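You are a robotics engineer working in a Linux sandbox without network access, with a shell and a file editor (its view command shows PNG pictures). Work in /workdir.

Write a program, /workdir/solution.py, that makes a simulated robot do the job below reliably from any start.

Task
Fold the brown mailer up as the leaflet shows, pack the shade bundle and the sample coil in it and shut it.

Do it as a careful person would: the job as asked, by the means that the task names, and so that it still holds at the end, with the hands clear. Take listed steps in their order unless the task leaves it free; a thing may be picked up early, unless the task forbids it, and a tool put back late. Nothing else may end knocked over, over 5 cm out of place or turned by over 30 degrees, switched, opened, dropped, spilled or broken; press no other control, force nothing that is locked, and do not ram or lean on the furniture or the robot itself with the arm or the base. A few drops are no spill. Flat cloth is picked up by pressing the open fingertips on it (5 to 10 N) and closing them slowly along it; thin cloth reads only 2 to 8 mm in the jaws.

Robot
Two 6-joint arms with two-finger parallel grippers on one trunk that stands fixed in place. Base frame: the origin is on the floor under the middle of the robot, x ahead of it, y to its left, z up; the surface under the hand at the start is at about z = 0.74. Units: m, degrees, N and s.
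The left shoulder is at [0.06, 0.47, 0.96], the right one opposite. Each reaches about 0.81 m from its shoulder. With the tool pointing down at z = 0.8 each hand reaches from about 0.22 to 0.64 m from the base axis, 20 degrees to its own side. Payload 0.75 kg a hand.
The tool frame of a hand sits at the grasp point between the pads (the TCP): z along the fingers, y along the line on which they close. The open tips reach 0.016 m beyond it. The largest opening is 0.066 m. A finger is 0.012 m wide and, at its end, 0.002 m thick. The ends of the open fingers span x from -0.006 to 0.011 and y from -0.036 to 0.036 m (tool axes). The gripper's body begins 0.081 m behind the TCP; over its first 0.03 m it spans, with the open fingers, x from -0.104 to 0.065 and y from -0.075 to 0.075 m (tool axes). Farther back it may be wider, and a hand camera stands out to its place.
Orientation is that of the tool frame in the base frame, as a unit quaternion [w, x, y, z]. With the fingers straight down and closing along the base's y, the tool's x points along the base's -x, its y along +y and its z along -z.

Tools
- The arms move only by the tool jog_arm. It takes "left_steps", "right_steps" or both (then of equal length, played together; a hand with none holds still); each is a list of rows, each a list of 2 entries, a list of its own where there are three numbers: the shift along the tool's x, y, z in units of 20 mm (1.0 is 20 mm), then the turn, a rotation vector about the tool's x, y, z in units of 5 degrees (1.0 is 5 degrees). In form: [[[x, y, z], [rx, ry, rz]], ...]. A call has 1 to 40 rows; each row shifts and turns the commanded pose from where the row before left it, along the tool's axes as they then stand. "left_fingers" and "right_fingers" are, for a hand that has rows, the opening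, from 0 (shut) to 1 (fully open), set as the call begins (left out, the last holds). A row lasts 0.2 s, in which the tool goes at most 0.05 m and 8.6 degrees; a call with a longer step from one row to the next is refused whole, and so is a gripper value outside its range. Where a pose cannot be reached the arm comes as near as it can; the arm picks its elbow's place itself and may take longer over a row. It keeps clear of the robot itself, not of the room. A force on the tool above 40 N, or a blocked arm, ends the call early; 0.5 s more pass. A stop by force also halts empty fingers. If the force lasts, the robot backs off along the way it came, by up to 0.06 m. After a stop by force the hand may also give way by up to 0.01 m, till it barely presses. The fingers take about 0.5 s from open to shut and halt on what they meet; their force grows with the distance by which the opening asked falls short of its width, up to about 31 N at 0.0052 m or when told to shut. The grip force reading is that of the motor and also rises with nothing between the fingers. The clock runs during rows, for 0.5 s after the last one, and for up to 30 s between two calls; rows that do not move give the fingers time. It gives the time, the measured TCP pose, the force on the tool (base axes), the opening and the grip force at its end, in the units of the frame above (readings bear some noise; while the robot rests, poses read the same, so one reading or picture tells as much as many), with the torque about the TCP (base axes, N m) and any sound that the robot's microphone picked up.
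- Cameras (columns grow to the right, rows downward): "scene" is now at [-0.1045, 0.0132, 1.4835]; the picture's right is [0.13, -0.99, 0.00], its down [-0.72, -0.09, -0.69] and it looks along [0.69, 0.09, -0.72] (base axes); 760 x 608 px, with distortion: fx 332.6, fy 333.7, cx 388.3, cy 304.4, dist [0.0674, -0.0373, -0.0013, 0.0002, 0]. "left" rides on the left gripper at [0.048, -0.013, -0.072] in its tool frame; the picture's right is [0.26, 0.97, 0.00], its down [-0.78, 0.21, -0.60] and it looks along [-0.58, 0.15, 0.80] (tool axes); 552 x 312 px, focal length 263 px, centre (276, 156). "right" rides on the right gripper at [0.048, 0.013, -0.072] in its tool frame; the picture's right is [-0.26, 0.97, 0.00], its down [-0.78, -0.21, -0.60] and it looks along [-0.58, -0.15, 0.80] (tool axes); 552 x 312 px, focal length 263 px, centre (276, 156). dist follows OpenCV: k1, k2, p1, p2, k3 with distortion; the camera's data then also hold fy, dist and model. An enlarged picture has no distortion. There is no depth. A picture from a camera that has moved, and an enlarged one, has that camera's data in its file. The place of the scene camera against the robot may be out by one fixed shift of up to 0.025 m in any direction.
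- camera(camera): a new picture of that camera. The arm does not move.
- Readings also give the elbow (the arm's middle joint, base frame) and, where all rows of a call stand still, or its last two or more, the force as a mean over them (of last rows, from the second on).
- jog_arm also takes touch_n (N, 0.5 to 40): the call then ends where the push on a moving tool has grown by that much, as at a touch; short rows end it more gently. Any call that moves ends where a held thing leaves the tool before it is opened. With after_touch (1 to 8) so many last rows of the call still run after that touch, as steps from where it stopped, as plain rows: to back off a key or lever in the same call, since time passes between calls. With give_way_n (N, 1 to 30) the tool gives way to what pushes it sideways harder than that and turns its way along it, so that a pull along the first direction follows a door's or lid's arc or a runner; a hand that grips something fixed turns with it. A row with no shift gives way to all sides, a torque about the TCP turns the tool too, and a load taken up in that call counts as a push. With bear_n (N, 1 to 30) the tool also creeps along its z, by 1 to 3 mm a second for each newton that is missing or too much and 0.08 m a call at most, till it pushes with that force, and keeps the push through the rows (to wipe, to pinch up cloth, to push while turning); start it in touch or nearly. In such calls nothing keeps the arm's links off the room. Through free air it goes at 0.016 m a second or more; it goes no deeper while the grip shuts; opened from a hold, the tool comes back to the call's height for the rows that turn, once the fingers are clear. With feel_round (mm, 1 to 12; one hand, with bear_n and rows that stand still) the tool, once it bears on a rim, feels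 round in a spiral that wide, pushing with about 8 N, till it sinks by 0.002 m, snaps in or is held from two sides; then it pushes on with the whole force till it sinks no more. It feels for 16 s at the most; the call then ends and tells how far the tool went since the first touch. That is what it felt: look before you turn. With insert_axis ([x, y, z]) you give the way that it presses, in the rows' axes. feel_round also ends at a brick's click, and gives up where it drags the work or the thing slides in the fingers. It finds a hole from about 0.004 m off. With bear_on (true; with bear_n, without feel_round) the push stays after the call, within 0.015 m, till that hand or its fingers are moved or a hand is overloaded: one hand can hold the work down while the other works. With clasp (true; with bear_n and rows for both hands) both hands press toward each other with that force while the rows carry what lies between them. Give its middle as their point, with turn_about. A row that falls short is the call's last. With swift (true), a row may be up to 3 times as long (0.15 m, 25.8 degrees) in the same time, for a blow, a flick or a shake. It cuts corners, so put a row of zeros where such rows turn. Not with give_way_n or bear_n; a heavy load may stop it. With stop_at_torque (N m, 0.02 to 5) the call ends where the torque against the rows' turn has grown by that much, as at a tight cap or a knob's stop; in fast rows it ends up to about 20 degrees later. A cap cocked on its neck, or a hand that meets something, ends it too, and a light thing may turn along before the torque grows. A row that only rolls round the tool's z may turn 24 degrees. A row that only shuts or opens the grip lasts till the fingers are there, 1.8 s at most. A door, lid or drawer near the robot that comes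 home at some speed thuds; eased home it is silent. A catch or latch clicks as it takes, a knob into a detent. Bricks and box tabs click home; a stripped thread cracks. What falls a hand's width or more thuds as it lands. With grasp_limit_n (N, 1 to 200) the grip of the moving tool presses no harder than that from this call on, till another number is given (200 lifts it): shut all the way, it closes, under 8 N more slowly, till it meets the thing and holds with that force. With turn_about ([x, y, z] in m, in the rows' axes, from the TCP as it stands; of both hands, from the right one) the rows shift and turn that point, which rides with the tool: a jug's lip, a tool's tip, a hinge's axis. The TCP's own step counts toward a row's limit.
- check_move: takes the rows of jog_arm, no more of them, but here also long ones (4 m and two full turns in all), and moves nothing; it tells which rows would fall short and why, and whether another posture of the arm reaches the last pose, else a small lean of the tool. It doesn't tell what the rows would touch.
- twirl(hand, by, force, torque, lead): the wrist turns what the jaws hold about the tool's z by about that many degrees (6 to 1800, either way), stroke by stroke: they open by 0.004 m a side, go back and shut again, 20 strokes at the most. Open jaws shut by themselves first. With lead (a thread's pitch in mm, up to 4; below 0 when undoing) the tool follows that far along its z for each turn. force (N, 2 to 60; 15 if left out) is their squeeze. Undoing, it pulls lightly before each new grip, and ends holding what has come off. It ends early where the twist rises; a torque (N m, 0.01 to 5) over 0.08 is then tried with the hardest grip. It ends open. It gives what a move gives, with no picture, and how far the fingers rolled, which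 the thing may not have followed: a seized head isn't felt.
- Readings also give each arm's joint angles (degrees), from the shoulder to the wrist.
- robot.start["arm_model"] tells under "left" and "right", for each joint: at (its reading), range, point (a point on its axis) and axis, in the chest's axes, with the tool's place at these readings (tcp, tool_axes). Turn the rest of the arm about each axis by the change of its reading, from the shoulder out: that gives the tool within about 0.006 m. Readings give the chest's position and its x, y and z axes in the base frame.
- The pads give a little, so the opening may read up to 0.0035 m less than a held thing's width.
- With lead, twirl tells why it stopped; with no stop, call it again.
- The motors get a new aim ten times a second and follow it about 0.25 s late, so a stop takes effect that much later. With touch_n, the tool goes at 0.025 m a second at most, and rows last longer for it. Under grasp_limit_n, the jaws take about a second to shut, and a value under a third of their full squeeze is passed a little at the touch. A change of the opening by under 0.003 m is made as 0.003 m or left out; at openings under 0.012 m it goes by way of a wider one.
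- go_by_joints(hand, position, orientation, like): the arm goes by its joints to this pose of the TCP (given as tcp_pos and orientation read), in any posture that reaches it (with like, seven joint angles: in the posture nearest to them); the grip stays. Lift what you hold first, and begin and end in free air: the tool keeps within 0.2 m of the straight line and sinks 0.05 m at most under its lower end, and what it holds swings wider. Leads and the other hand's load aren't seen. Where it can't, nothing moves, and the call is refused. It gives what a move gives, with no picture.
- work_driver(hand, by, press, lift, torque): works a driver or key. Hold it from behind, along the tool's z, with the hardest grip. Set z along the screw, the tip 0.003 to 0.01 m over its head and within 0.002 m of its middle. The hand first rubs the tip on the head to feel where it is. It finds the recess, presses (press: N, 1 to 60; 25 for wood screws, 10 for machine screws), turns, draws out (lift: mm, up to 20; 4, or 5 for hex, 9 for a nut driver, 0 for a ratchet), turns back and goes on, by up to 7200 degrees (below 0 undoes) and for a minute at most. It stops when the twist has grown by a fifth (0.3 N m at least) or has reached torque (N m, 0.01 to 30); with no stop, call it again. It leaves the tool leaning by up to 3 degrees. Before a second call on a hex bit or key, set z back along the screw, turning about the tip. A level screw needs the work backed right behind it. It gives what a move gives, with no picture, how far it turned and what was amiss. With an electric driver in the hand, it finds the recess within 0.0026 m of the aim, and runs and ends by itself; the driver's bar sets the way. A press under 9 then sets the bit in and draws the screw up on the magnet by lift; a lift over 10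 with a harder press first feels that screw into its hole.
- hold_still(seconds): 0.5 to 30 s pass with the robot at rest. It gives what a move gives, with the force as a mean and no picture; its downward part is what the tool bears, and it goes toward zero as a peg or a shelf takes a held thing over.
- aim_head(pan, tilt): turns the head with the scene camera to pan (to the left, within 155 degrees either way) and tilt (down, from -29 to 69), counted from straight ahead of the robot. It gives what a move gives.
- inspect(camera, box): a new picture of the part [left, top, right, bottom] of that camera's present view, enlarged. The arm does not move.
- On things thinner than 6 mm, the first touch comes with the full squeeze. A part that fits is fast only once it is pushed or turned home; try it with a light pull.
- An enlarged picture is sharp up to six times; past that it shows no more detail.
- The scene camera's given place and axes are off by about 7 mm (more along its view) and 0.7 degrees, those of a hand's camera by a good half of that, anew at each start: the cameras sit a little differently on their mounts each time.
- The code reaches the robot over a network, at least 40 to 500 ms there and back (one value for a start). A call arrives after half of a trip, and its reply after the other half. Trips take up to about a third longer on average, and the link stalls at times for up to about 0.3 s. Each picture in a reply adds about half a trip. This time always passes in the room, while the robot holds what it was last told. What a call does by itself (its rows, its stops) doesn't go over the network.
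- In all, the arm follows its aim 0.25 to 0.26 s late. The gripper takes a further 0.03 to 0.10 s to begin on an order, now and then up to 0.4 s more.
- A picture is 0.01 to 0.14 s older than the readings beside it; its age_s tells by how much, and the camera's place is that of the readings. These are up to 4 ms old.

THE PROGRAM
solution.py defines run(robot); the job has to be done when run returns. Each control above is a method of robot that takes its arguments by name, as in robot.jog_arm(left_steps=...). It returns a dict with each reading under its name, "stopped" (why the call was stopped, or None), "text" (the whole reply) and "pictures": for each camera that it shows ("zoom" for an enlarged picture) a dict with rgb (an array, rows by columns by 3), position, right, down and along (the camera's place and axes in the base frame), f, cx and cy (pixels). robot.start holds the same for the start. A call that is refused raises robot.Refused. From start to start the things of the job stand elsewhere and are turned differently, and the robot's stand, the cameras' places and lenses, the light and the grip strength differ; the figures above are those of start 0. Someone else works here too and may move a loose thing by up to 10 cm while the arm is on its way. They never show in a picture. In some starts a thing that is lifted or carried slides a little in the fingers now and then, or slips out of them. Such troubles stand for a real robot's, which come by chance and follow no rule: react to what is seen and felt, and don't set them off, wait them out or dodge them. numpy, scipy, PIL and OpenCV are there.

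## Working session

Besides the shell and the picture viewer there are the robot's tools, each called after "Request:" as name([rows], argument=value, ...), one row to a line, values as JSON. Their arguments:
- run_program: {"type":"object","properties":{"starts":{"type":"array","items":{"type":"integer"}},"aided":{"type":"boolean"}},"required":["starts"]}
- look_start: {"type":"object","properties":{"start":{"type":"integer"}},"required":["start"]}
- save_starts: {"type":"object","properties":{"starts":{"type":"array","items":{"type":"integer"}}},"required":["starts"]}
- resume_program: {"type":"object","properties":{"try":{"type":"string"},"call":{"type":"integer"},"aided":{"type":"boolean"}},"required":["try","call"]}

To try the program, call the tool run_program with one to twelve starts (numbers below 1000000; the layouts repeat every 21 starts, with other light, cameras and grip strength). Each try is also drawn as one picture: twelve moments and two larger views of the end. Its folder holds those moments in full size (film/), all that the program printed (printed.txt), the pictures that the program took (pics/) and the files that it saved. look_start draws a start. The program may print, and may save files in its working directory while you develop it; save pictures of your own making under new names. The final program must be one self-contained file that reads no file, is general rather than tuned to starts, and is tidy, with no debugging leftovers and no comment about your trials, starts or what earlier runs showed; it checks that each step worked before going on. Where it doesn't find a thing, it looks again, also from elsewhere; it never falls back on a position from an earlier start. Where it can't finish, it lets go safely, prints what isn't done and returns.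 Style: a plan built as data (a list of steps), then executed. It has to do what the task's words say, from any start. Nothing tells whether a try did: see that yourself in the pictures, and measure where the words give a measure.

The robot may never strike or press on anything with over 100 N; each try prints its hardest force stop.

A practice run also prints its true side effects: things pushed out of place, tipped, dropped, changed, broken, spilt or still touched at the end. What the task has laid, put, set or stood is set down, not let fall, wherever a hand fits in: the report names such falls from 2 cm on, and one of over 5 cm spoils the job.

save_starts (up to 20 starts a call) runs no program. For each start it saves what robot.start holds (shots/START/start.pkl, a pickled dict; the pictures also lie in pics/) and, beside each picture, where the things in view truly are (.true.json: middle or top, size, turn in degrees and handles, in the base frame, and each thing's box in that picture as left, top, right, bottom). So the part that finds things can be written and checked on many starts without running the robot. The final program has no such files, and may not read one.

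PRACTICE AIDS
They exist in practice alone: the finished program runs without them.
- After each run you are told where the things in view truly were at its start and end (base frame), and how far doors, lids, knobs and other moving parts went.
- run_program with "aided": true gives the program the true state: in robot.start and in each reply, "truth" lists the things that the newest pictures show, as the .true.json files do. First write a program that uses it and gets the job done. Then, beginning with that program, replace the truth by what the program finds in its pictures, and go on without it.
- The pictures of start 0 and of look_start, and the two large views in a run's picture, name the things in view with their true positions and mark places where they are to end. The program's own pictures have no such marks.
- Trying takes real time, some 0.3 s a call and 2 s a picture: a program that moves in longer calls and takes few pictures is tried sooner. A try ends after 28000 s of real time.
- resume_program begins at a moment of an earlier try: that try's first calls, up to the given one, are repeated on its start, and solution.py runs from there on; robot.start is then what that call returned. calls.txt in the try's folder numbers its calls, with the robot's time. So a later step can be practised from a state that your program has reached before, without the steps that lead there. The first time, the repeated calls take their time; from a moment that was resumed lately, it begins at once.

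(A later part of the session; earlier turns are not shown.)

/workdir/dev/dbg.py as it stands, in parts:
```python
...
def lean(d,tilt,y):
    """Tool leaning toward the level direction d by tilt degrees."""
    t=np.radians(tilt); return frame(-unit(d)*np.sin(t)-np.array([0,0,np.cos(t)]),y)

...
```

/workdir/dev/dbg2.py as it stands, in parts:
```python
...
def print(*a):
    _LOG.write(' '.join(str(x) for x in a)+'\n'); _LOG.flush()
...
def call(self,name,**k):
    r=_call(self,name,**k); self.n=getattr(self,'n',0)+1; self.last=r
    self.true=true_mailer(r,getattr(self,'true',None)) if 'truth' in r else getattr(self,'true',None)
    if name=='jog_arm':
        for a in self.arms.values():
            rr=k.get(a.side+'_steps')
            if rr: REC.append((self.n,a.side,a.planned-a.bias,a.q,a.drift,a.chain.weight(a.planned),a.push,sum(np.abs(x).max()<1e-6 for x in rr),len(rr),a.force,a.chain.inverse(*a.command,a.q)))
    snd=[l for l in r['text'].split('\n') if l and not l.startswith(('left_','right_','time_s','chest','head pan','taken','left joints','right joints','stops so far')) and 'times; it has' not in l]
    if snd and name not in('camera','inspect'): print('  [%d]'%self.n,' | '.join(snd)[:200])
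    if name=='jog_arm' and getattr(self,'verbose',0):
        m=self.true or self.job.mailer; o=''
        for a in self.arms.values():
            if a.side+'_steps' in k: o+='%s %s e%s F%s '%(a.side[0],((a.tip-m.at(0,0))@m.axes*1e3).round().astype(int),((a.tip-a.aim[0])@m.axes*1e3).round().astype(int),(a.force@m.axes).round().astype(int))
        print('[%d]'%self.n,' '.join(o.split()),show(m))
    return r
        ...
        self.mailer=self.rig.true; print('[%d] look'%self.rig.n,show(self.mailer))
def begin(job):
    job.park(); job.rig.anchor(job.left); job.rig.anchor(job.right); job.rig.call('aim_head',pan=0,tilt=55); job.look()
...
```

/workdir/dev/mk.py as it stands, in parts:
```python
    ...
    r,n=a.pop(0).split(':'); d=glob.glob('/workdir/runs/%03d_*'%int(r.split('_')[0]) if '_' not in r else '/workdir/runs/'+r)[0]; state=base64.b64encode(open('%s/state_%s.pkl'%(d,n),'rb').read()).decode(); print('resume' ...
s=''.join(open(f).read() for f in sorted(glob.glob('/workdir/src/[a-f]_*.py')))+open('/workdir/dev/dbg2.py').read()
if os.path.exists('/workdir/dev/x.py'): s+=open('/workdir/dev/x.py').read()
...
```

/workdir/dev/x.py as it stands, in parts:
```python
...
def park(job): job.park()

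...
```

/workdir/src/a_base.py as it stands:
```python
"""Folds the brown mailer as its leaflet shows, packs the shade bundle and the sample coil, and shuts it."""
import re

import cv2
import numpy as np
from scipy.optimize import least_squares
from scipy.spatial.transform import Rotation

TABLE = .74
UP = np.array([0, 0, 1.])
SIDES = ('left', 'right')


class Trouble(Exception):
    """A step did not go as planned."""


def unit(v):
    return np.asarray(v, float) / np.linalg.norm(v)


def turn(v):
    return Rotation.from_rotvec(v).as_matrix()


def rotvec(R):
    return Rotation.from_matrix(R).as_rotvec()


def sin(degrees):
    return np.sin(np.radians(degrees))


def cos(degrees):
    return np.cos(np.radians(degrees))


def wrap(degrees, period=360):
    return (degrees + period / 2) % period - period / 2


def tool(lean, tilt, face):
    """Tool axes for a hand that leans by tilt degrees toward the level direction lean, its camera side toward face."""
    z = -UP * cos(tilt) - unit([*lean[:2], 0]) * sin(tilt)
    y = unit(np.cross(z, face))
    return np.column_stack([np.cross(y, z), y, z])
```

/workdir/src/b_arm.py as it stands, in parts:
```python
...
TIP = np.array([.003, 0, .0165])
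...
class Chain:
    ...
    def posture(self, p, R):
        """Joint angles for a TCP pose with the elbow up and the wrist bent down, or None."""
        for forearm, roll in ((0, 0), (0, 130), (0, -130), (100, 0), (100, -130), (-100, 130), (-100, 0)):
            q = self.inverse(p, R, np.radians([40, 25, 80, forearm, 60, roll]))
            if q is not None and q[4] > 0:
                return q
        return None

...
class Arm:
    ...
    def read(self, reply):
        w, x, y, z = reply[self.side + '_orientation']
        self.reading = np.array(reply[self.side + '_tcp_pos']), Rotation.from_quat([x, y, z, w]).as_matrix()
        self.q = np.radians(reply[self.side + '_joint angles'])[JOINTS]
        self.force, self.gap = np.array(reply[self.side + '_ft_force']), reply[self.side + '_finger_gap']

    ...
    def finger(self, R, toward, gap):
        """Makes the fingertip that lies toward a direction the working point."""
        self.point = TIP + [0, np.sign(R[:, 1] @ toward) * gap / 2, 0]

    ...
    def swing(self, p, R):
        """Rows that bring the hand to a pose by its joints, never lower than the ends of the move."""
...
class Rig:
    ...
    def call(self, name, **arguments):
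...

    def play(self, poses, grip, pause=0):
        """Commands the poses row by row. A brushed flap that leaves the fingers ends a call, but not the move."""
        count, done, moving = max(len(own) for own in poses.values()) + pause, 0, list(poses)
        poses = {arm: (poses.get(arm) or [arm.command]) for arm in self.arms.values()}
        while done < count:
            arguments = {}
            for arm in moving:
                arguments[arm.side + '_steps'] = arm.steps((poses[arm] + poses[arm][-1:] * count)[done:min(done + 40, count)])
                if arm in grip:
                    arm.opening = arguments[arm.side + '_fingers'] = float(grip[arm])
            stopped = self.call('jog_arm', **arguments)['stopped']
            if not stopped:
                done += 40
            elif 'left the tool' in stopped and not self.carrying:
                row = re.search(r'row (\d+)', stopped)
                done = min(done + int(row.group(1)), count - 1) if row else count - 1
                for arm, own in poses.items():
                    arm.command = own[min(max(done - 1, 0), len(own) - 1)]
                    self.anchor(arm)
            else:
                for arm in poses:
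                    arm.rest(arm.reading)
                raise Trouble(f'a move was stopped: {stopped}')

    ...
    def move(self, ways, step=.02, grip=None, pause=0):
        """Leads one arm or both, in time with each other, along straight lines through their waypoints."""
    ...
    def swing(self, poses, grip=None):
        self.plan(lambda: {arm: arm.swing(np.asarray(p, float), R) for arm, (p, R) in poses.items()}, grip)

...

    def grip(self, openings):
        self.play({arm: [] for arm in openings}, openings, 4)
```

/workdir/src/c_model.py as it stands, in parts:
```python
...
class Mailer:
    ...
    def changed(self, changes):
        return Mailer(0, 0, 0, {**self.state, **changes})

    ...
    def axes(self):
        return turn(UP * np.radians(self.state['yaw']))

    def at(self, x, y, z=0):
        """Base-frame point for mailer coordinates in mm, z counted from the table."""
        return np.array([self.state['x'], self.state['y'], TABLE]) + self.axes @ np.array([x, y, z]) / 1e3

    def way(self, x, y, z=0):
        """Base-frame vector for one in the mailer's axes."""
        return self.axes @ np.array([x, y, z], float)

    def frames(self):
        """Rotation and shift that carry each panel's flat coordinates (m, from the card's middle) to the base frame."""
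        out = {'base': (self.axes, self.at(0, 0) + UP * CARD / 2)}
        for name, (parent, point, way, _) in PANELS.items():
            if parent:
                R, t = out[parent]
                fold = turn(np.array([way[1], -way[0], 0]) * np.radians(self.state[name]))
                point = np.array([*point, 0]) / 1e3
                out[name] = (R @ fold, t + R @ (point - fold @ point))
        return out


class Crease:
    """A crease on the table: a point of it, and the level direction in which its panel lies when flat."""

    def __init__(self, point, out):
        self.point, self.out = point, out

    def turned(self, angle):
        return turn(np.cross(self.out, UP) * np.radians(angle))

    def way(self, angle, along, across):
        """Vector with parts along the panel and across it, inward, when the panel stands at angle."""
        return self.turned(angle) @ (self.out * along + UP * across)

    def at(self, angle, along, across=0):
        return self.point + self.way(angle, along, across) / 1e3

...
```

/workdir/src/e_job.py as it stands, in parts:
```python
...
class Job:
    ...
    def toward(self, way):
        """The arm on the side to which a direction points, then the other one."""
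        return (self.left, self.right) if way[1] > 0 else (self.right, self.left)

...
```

View /tmp/m.png

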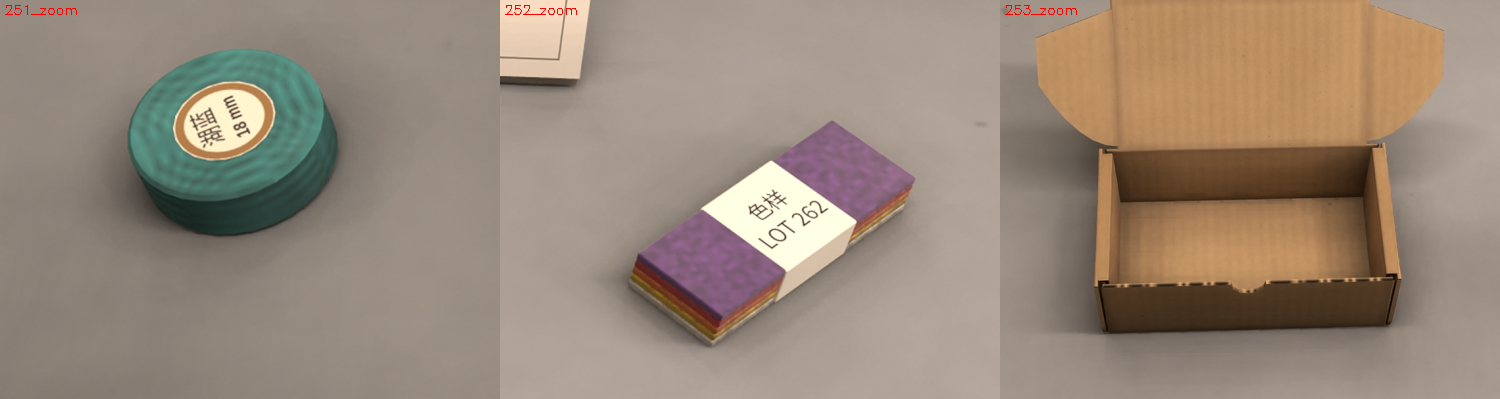

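```bash
cd /workdir
python3 - <<'E'
s=open('src/c_model.py').read()
s=s.replace('''        return out


class Crease''','''        return out

    def on(self, panel, x, y, z=0):
        """Base-frame point for flat coordinates in mm that ride with a panel; z counts from its middle, inward."""
        R, t = self.frames()[panel]
        return t + R @ np.array([x, y, z]) / 1e3

    def along(self, panel, x, y, z=0):
        """Base-frame vector for one in a panel's own axes."""
        return self.frames()[panel][0] @ np.array([x, y, z], float)


class Crease''')
open('src/c_model.py','w').write(s)
s=open('src/a_base.py').read()
s=s.replace('''    z = -UP * cos(tilt) - unit([*lean[:2], 0]) * sin(tilt)
    y = unit(np.cross(z, face))
    return np.column_stack([np.cross(y, z), y, z])
''','''    return pointing(-UP * cos(tilt) - unit([*lean[:2], 0]) * sin(tilt), face)


def pointing(way, face):
    """Tool axes for fingers that point along way, the hand's camera side toward face."""
    z = unit(way)
    y = unit(np.cross(z, face))
    return np.column_stack([np.cross(y, z), y, z])
''')
open('src/a_base.py','w').write(s)
s=open('src/b_arm.py').read()
s=s.replace("def play(self, poses, grip, pause=0):","def play(self, poses, grip, pause=0, **options):").replace("stopped = self.call('jog_arm', **arguments)['stopped']","stopped = self.call('jog_arm', **arguments, **options)['stopped']")
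s=s.replace('''    def grip(self, openings):
        self.play({arm: [] for arm in openings}, openings, 4)''','''    def grip(self, openings, limit=200):
        self.play({arm: [] for arm in openings}, openings, 4 if limit == 200 else 8, grasp_limit_n=limit)''')
open('src/b_arm.py','w').write(s)
E
cat >> src/f_steps.py <<'E'
def pack(job, name):
    m, (x, y, yaw), (width, floor) = job.mailer, job.things[name], {'bundle': (.041, 2.8), 'coil': (.054, 19.8)}[name]
    arm, spot = job.toward((0, y))[0], np.array([x, y, TABLE + .006])
    arm.point = TIP
    goal = m.way(arm.sign, 0) if name == 'bundle' else m.way(0, 1)
    face = np.array([cos(yaw), sin(yaw), 0]) if name == 'bundle' else goal
    face = face * np.sign(face @ goal)
    for tilt in range(0, 30, 3):
        R = tool(arm.chain.points[0] - spot, tilt, face)
        if arm.chain.posture(spot - R @ TIP - UP * .02, R) is not None:
            break
    print(tilt)
    job.rig.swing({arm: (spot + UP * .07, R)}, {arm: 1})
    job.rig.move({arm: [(spot, R)]}, .015)
    job.rig.grip({arm: 0}, 14)
    print(arm.gap)
    job.rig.move({arm: [(spot + UP * .03, R)]})
    R = turn(UP * np.arctan2(np.cross(face, goal)[2], face @ goal)) @ R
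    job.rig.swing({arm: (m.at(-160 * arm.sign, -2, 85), R)})
    job.rig.move({arm: [(m.at(0, -2, 85), R), (m.at(0, -2, floor + 16), R)]})
    job.rig.move({arm: [(m.at(0, -2, floor + 6), R, -2 * UP)]}, .005)
    job.rig.grip({arm: (arm.gap + .008) / .066})
    job.rig.move({arm: [(m.at(0, -2, 110), R)]})
    job.park(arm)


def fold_tuck(job, arm):
    """Takes the tuck flap by its side edge and rolls it over."""
    s = -arm.sign

    def hold(lid, tuck, x=50):
        m = job.mailer.changed({'lid': lid, 'tuck': tuck})
        return m.on('tuck', x * s, 238), pointing(m.along('tuck', -s, -.1), m.along('tuck', 0, 1))
    lid, tuck, arm.point = job.mailer['lid'], job.mailer['tuck'], TIP
    job.rig.swing({arm: hold(lid, tuck, 150)}, {arm: .7})
    job.rig.move({arm: [hold(lid, tuck)]})
    job.rig.grip({arm: 0})
    job.rig.move({arm: [hold(lid + t / 20, t) for t in range(15, 121, 15)]}, pause=25)
    job.rig.move({arm: [hold(lid + t / 20, t) for t in (90, 62)]})
    job.rig.move({arm: [arm.aim, hold(lid + 3, 62, 150)]}, grip={arm: .3}, pause=1)


def fold_wing(job, arm):
    """Pushes a wing over with one finger and squeezes it against the lid with the other behind."""
    s, wing, lid = -arm.sign, arm.side + ' wing', job.mailer['lid']

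    def push(angle, gap, back=3):
        m = job.mailer.changed({'lid': lid + np.interp(angle, (0, 40), (0, 10)), wing: angle})
        R = pointing(m.along('lid', -s, -.45), m.along('lid', 0, 1))
        arm.finger(R, m.along('lid', 0, 0, 1), gap / 1e3)
        return m.on(wing, 119 * s, 168, -back), R
    p, R = push(0, 0, 22)
    job.rig.swing({arm: (p - R[:, 2] * .06, R)}, {arm: 0})
    job.rig.move({arm: [(p, R), push(0, 0, 12), push(25, 0, 6), push(50, 0)]}, .012)
    for angle, gap in ((70, 30), (90, 58), (115, 50), (135, 36), (150, 25), (166, 13)):
        job.rig.move({arm: [push(angle, gap)]}, .012, grip={arm: gap / 66})
    job.rig.call('hold_still', seconds=3)
    for angle, gap in ((140, 36), (105, 60)):
        job.rig.move({arm: [push(angle, gap)]}, .012, grip={arm: gap / 66})
    p, R = push(80, 60)
    job.rig.move({arm: [(p, R), (p - R[:, 2] * .07, R)]})


E
python3 - <<'E'
s=open('/workdir/dev/dbg2.py').read()
s=s.replace("    if name=='jog_arm':\n        for a in self.arms.values():\n            rr=","    for t in r.get('truth',[]):\n        if t['name'] in('shade bundle','sample coil'): self.job.__dict__.setdefault('true_things',{})[t['name'].split()[1]]=(*t['centre'][:2],t['yaw'],t['centre'][2],t.get('tilt'))\n    if name=='jog_arm':\n        for a in self.arms.values():\n            rr=")
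s=s.replace("def begin(job):","def items(job):\n    job.rig.call('camera',camera='scene'); job.things={k:v[:3] for k,v in job.true_things.items()}; m=job.rig.true; print({k:(((np.array([*v[:2],v[3]])-m.at(0,0))@m.axes*1e3).round(),v[2],v[4]) for k,v in job.true_things.items()})\ndef begin(job):")
open('/workdir/dev/dbg2.py','w').write(s)
E
python3 dev/mk.py begin calibrate 'assume(job,x=.36,y=0,yaw=-90,front=90,back=89,lid=-38,**{a+b:90 for a in ("left_","right_") for b in ("front_ear","back_ear","outer","top","inner")})' 'setattr(job,"things",dict(bundle=(.622,-.321,-50),coil=(.448,.323,0)))' 'pack(job,"bundle")' 'pack(job,"coil")' 'hold_box(job,job.left)' 'fold_tuck(job,job.right)' 'assume(job,tuck=58)' 'fold_wing(job,job.right)'  'let_go(job,job.left)' park 'hold_box(job,job.right)' 'fold_wing(job,job.left)' ; python3 dev/fake.py 2 c | cut -c1-250 | grep -v saved | tail -n +10
```

```text
(no output)
```

```bash
cd /workdir; ls; ls src dev; wc -l src/*.py dev/*.py
```

```text
dev
last.sh
pics
runs
shots
solution.py
src
start0
dev:
arm.py
base.py
cal.pkl
dbg.py
dbg2.py
e1.py
e2.py
e3.py
e4.py
e5.py
e6.py
e7.py
e8.py
fake.py
fing.pkl
fitb.py
fitc.py
fitk.py
hand.py
lib.py
mk.py
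model.py
mont.py
reach.py
rect.py
rect2.py
see.py
t1.py
t2.py
t3.py
t4.py
t5.py
t6.py
t7.py
t8.py
t9.py
x.py

src:
a_base.py
b_arm.py
c_model.py
d_see.py
e_job.py
f_steps.py
   53 src/a_base.py
  231 src/b_arm.py
   99 src/c_model.py
  174 src/d_see.py
   28 src/e_job.py
  339 src/f_steps.py
   88 dev/arm.py
   38 dev/base.py
   41 dev/dbg.py
   76 dev/dbg2.py
   25 dev/e1.py
   15 dev/e2.py
   40 dev/e3.py
    9 dev/e4.py
   28 dev/e5.py
    8 dev/e6.py
   18 dev/e7.py
   15 dev/e8.py
   48 dev/fake.py
   28 dev/fitb.py
   26 dev/fitc.py
   16 dev/fitk.py
   17 dev/hand.py
    9 dev/lib.py
    8 dev/mk.py
   59 dev/model.py
    8 dev/mont.py
    6 dev/reach.py
   18 dev/rect.py
   15 dev/rect2.py
   58 dev/see.py
   46 dev/t1.py
   15 dev/t2.py
   42 dev/t3.py
   12 dev/t4.py
   34 dev/t5.py
   20 dev/t6.py
   12 dev/t7.py
   11 dev/t8.py
   12 dev/t9.py
   23 dev/x.py
 1868 total
```

```bash
cd /workdir; cat src/a_base.py src/b_arm.py
```

```text
"""Folds the brown mailer as its leaflet shows, packs the shade bundle and the sample coil, and shuts it."""
import re

import cv2
import numpy as np
from scipy.optimize import least_squares
from scipy.spatial.transform import Rotation

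TABLE = .74
UP = np.array([0, 0, 1.])
SIDES = ('left', 'right')


class Trouble(Exception):
    """A step did not go as planned."""


def unit(v):
    return np.asarray(v, float) / np.linalg.norm(v)


def turn(v):
    return Rotation.from_rotvec(v).as_matrix()


def rotvec(R):
    return Rotation.from_matrix(R).as_rotvec()


def sin(degrees):
    return np.sin(np.radians(degrees))


def cos(degrees):
    return np.cos(np.radians(degrees))


def wrap(degrees, period=360):
    return (degrees + period / 2) % period - period / 2


def tool(lean, tilt, face):
    """Tool axes for a hand that leans by tilt degrees toward the level direction lean, its camera side toward face."""
    return pointing(-UP * cos(tilt) - unit([*lean[:2], 0]) * sin(tilt), face)


def pointing(way, face):
    """Tool axes for fingers that point along way, the hand's camera side toward face."""
    z = unit(way)
    y = unit(np.cross(z, face))
    return np.column_stack([np.cross(y, z), y, z])


# ---------------------------------------------------------------- arms

TIP = np.array([.003, 0, .0165])
JOINTS = [0, 1, 3, 4, 5, 6]
SAG = np.radians([0, 1.138, 1.081, 4.2, 2.7, 0])
FRICTION = np.radians([.247, .673, .40, .14, .1, .32])
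STIFFNESS = np.array([80, 350, 270, 80, 80, 14.])


class Chain:
    """Kinematics of one arm, from the robot's arm model."""

    def __init__(self, start, side):
        model = start['arm_model'][side]
        chest, origin = np.array(start['chest axes']).T, np.array(start['chest position'])
        self.zero, self.limits = np.radians(model['at'])[JOINTS], np.radians(model['range'])[JOINTS]
        self.points = np.array(model['point'])[JOINTS] @ chest.T + origin
        self.axes = np.array([unit(chest @ model['axis'][j]) for j in JOINTS])
        self.tcp = chest @ model['tcp'] + origin
        self.tool = turn(rotvec(chest @ np.array(model['tool_axes']).T))

    def forward(self, q):
        """TCP, tool axes, and the joints' points and axes."""
        R, t, points, axes = np.eye(3), np.zeros(3), [], []
        for point, axis, step in zip(self.points, self.axes, turn(self.axes * (q - self.zero)[:, None])):
            points.append(R @ point + t)
            axes.append(R @ axis)
            R, t = R @ step, t + R @ (point - step @ point)
        return R @ self.tcp + t, R @ self.tool, np.array(points), np.array(axes)

    def inverse(self, p, R, q):
        """Joint angles near q for a TCP pose, or None."""
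        for _ in range(60):
            p1, R1, points, axes = self.forward(q)
            error = np.r_[p - p1, .2 * rotvec(R @ R1.T)]
            if np.linalg.norm(error) < 1e-4:
                return q
            J = np.r_[np.cross(axes, p1 - points).T, .2 * axes.T]
            step = np.linalg.solve(J.T @ J + 2e-5 * np.eye(6), J.T @ error)
            q = np.clip(q + step * min(1, .4 / np.abs(step).max()), *self.limits.T)
        return None

    def posture(self, p, R):
        """Joint angles for a TCP pose with the elbow up and the wrist bent down, or None."""
        for forearm, roll in ((0, 0), (0, 130), (0, -130), (100, 0), (100, -130), (-100, 130), (-100, 0)):
            q = self.inverse(p, R, np.radians([40, 25, 80, forearm, 60, roll]))
            if q is not None and q[4] > 0:
                return q
        return None

    def weight(self, q):
        p, R, points, axes = self.forward(q)
        torque = np.zeros(6)
        for centre, mass, n in ((points[2], .8, 2), (points[4], .6, 3), (p - R[:, 2] * .1, 1.2, 6)):
            torque[:n] -= mass * np.cross(axes[:n], centre - points[:n])[:, 2]
        return torque


class Arm:
    """Turns wanted fingertip poses and forces into rows, allowing for joint offsets, sag, friction and give."""

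    def __init__(self, start, side):
        self.side, self.chain = side, Chain(start, side)
        self.sign = 1 if side == 'left' else -1
        self.bias, self.point, self.opening = np.zeros(6), TIP, 1.
        self.read(start)
        self.rest(self.chain.forward(self.q - SAG * self.chain.weight(self.q))[:2])

    def read(self, reply):
        w, x, y, z = reply[self.side + '_orientation']
        self.reading = np.array(reply[self.side + '_tcp_pos']), Rotation.from_quat([x, y, z, w]).as_matrix()
        self.q = np.radians(reply[self.side + '_joint angles'])[JOINTS]
        self.force, self.gap = np.array(reply[self.side + '_ft_force']), reply[self.side + '_finger_gap']

    def rest(self, command):
        """Takes up planning from where the arm is, with the given pose as its standing command."""
        self.command, self.planned = command, self.q + self.bias
        self.push, self.give, self.drift = np.zeros(3), np.zeros(6), np.zeros(6)

    def corrected(self, reading, q, bias):
        """True TCP pose for a read one, given the joints' offsets."""
        p0, R0 = self.chain.forward(q)[:2]
        p1, R1 = self.chain.forward(q + bias)[:2]
        return reading[0] + p1 - p0, R1 @ R0.T @ reading[1]

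    @property
    def tip(self):
        p, R = self.corrected(self.reading, self.q, self.bias)
        return p + R @ self.point

    @property
    def aim(self):
        p, R = self.chain.forward(self.planned)[:2]
        return p + R @ self.point, R

    def finger(self, R, toward, gap):
        """Makes the fingertip that lies toward a direction the working point."""
        self.point = TIP + [0, np.sign(R[:, 1] @ toward) * gap / 2, 0]

    def row(self, q, push):
        """The pose to command for the arm to stand at q and exert push."""
        p, R, points, axes = self.chain.forward(q)
        give = np.cross(axes, p + R @ self.point - points) @ push / STIFFNESS
        self.drift = np.clip(self.drift + (q + give - self.planned - self.give) / np.radians(.1), -1, 1)
        self.planned, self.push, self.give = q, push, give
        weight = self.chain.weight(q)
        friction = FRICTION * [1, max(.4, abs(weight[1] - give[1] * STIFFNESS[1] / 12)), 1, 1, 1, 1]
        return self.chain.forward(q - self.bias - SAG * weight + friction * self.drift + give)[:2]

    def steps(self, poses):
        """Rows of jog_arm that lead the command through poses."""
        rows = []
        for p, R in poses:
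            (p0, R0), self.command = self.command, (p, R)
            rows.append([(R0.T @ (p - p0) / .02).tolist(), (np.degrees(rotvec(R0.T @ R)) / 5).tolist()])
        return rows

    def length(self, p, R, push, step):
        """Rows that a straight move takes."""
        p0, R0 = self.aim
        return max(np.linalg.norm(p - p0) / step, np.linalg.norm(rotvec(R0.T @ R)) / np.radians(5),
                   np.linalg.norm(push - self.push) / 4)

    def line(self, p, R, push, count):
        (p0, R0), push0, rows = self.aim, self.push, []
        for k in np.arange(1, count + 1) / count:
            Rk = R0 @ turn(rotvec(R0.T @ R) * k)
            q = self.chain.inverse(p0 + (p - p0) * k - Rk @ self.point, Rk, self.planned)
            if q is None or np.abs(q - self.planned).max() > .4:
                raise Trouble(f'the {self.side} arm cannot follow its path')
            rows.append(self.row(q, push0 + (push - push0) * k))
        return rows

    def swing(self, p, R):
        """Rows that bring the hand to a pose by its joints, never lower than the ends of the move."""
        goal, start = self.chain.posture(p - R @ self.point, R), self.planned
        if goal is None:
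            raise Trouble(f'the {self.side} arm cannot reach its place')
        floor, poses = min(p[2], self.aim[0][2]), []
        for k in np.linspace(0, 1, 81)[1:]:
            q = start + (goal - start) * k
            pk, Rk = self.chain.forward(q)[:2]
            lifted = self.chain.inverse(pk + UP * max(0, floor - (pk + Rk @ self.point)[2]), Rk, q)
            poses.append(q if lifted is None else lifted)
        rows = []
        for q, after in zip(poses, poses[1:] + [None]):
            (p0, R0), (p1, R1) = self.chain.forward(self.planned)[:2], self.chain.forward(q if after is None else after)[:2]
            if after is None or np.linalg.norm(p1 - p0) > .03 or np.linalg.norm(rotvec(R0.T @ R1)) > np.radians(7):
                rows.append(self.row(q, np.zeros(3)))
        return rows


class Rig:
    """Both arms. A waypoint is (fingertip place, tool axes) or (fingertip place, tool axes, force to exert)."""

    def __init__(self, robot):
        self.robot, self.heard, self.carrying = robot, '', False
        self.arms = {side: Arm(robot.start, side) for side in SIDES}

    def call(self, name, **arguments):
        try:
            reply = getattr(self.robot, name)(**arguments)
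        except self.robot.Refused as refusal:
            raise Trouble(f'{name} was refused: {refusal}')
        if 'left_tcp_pos' in reply:
            for arm in self.arms.values():
                arm.read(reply)
        self.heard += reply['text']
        return reply

    def play(self, poses, grip, pause=0, **options):
        """Commands the poses row by row. A brushed flap that leaves the fingers ends a call, but not the move."""
        count, done, moving = max(len(own) for own in poses.values()) + pause, 0, list(poses)
        poses = {arm: (poses.get(arm) or [arm.command]) for arm in self.arms.values()}
        while done < count:
            arguments = {}
            for arm in moving:
                arguments[arm.side + '_steps'] = arm.steps((poses[arm] + poses[arm][-1:] * count)[done:min(done + 40, count)])
                if arm in grip:
                    arm.opening = arguments[arm.side + '_fingers'] = float(grip[arm])
            stopped = self.call('jog_arm', **arguments, **options)['stopped']
            if not stopped:
                done += 40
            elif 'left the tool' in stopped and not self.carrying:
                row = re.search(r'row (\d+)', stopped)
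                done = min(done + int(row.group(1)), count - 1) if row else count - 1
                for arm, own in poses.items():
                    arm.command = own[min(max(done - 1, 0), len(own) - 1)]
                    self.anchor(arm)
            else:
                for arm in poses:
                    arm.rest(arm.reading)
                raise Trouble(f'a move was stopped: {stopped}')

    def plan(self, make, grip, pause=0):
        """Plays the rows that make() gives; if they cannot be made, the arms' plans stay as they were."""
        before = [(arm, dict(vars(arm))) for arm in self.arms.values()]
        try:
            rows = make()
        except Trouble:
            for arm, state in before:
                vars(arm).update(state)
            raise
        self.play(rows, grip or {}, pause)

    def move(self, ways, step=.02, grip=None, pause=0):
        """Leads one arm or both, in time with each other, along straight lines through their waypoints."""
        def make():
            rows = {arm: [] for arm in ways}
            for points in zip(*ways.values()):
                points = [(np.asarray(w[0], float), w[1], np.asarray(w[2] if len(w) > 2 else (0, 0, 0), float)) for w in points]
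                count = int(max(arm.length(*w, step) for arm, w in zip(ways, points))) + 1
                for arm, w in zip(ways, points):
                    rows[arm] += arm.line(*w, count)
            return rows
        self.plan(make, grip, pause)

    def swing(self, poses, grip=None):
        self.plan(lambda: {arm: arm.swing(np.asarray(p, float), R) for arm, (p, R) in poses.items()}, grip)

    def anchor(self, arm):
        """Sends the planned command as an absolute pose, so that later rows start from a known one."""
        p, R = arm.command
        x, y, z, w = Rotation.from_matrix(R).as_quat().tolist()
        self.call('go_by_joints', hand=arm.side, position=p.tolist(), orientation=[w, x, y, z],
                  like=np.degrees(np.insert(arm.q, 2, 0)).tolist())

    def grip(self, openings, limit=200):
        self.play({arm: [] for arm in openings}, openings, 4 if limit == 200 else 8, grasp_limit_n=limit)
```

```bash
cd /workdir; cat src/c_model.py src/e_job.py; cat dev/mk.py
```

```text
# ---------------------------------------------------------------- the mailer

CARD = .0028


def mirrored(half):
    return half + [(-x, y) for x, y in half[::-1]]


def panel_table():
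    """Panels of the flat blank in mm: name -> (parent, point on the crease, outward direction, outline)."""
    ear = [(90, 54), (133, 54.3), (137, 58.5), (137, 91.5), (112.5, 106.3), (90, 107.5)]
    wing = [(82.2, 112.5), (88, 113.5), (97, 116.5), (106, 122), (116, 131), (124, 141.5), (131.7, 154), (131.7, 185.5), (82.2, 203)]
    panels = {
        'base': (None, None, None, mirrored([(93.3, -51.5), (93.3, 51.5)])),
        'front': ('base', (0, -51.5), (0, -1), mirrored([(4, -99), (9, -103), (10.5, -108.7), (90, -108.7), (90, -51.5)])),
        'back': ('base', (0, 51.5), (0, 1), mirrored([(90, 51.5), (90, 110.3)])),
        'lid': ('back', (0, 110.3), (0, 1), mirrored([(82.2, 110.3), (82.2, 210)])),
        'tuck': ('lid', (0, 210), (0, 1), mirrored([(77.5, 210), (77.5, 243), (75, 253), (70, 259), (63, 262.5), (57, 263.5)]))}
    for s, side in ((-1, 'left'), (1, 'right')):
        for name, parent, x, outline in (
                ('front ear', 'front', 90, [(x, -y) for x, y in ear]),
                ('back ear', 'back', 90, ear),
                ('wing', 'lid', 82.2, wing),
                ('outer', 'base', 93.3, [(93.3, -52.3), (152.3, -52.3), (152.3, 52.3), (93.3, 52.3)]),
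                ('top', side + ' outer', 152.3, [(152.3, -48.5), (159.1, -48.5), (159.1, 48.5), (152.3, 48.5)]),
                ('inner', side + ' top', 159.1, [(159.1, -48.5), (215.6, -45.7), (215.6, 45.7), (159.1, 48.5)])):
            panels[side + ' ' + name] = (parent, (s * x, 0), (s, 0), [(s * x, y) for x, y in outline])
    return panels


PANELS = panel_table()


class Mailer:
    """Place (x, y, yaw in degrees) and crease angles of the mailer."""

    def __init__(self, x, y, yaw, angles=()):
        self.state = {'x': x, 'y': y, 'yaw': yaw, **{name: 0. for name in PANELS if name != 'base'}, **dict(angles)}

    def changed(self, changes):
        return Mailer(0, 0, 0, {**self.state, **changes})

    def __getitem__(self, name):
        return self.state[name]

    @property
    def axes(self):
        return turn(UP * np.radians(self.state['yaw']))

    def at(self, x, y, z=0):
        """Base-frame point for mailer coordinates in mm, z counted from the table."""
        return np.array([self.state['x'], self.state['y'], TABLE]) + self.axes @ np.array([x, y, z]) / 1e3

    def way(self, x, y, z=0):
        """Base-frame vector for one in the mailer's axes."""
        return self.axes @ np.array([x, y, z], float)

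    def frames(self):
        """Rotation and shift that carry each panel's flat coordinates (m, from the card's middle) to the base frame."""
        out = {'base': (self.axes, self.at(0, 0) + UP * CARD / 2)}
        for name, (parent, point, way, _) in PANELS.items():
            if parent:
                R, t = out[parent]
                fold = turn(np.array([way[1], -way[0], 0]) * np.radians(self.state[name]))
                point = np.array([*point, 0]) / 1e3
                out[name] = (R @ fold, t + R @ (point - fold @ point))
        return out

    def on(self, panel, x, y, z=0):
        """Base-frame point for flat coordinates in mm that ride with a panel; z counts from its middle, inward."""
        R, t = self.frames()[panel]
        return t + R @ np.array([x, y, z]) / 1e3

    def along(self, panel, x, y, z=0):
        """Base-frame vector for one in a panel's own axes."""
        return self.frames()[panel][0] @ np.array([x, y, z], float)


class Crease:
    """A crease on the table: a point of it, and the level direction in which its panel lies when flat."""

    def __init__(self, point, out):
        self.point, self.out = point, out

    def turned(self, angle):
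        return turn(np.cross(self.out, UP) * np.radians(angle))

    def way(self, angle, along, across):
        """Vector with parts along the panel and across it, inward, when the panel stands at angle."""
        return self.turned(angle) @ (self.out * along + UP * across)

    def at(self, angle, along, across=0):
        return self.point + self.way(angle, along, across) / 1e3

    def angle(self, point):
        return np.degrees(np.arctan2((point - self.point) @ UP, (point - self.point) @ self.out))


# ---------------------------------------------------------------- the job

WORK_X, BOX_X = .36, .37


class Job:
    """The robot together with what it knows of the mailer."""

    def __init__(self, robot):
        self.rig = Rig(robot)
        self.left, self.right = (self.rig.arms[side] for side in SIDES)
        self.mailer, self.mounts = None, None

    def toward(self, way):
        """The arm on the side to which a direction points, then the other one."""
        return (self.left, self.right) if way[1] > 0 else (self.right, self.left)

    def other(self, arm):
        return self.left if arm is self.right else self.right

    def park(self, *arms):
        self.rig.swing({arm: ((.33, .33 * arm.sign, .97), tool((0, arm.sign), 10, (0, -arm.sign, 0)))
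                        for arm in arms or (self.left, self.right)})

    def shoot(self, arm):
        return HandShot(arm, self.rig.call('camera', camera=arm.side)['pictures'][arm.side])


"""mk.py [RUN:CALL] step step ... -> solution.py (dev build)"""
import sys,glob,base64,os
a=sys.argv[1:]; state=''
if ':' in a[0] and a[0][0].isdigit():
    r,n=a.pop(0).split(':'); d=glob.glob('/workdir/runs/%03d_*'%int(r.split('_')[0]) if '_' not in r else '/workdir/runs/'+r)[0]; state=base64.b64encode(open('%s/state_%s.pkl'%(d,n),'rb').read()).decode(); print('resume',d[9:],n)
s=''.join(open(f).read() for f in sorted(glob.glob('/workdir/src/[a-f]_*.py')))+open('/workdir/dev/dbg2.py').read()
if os.path.exists('/workdir/dev/x.py'): s+=open('/workdir/dev/x.py').read()
open('/workdir/solution.py','w').write(s+'\nSTEPS=%r\nSTATE=%r\n'%(a,state))
```

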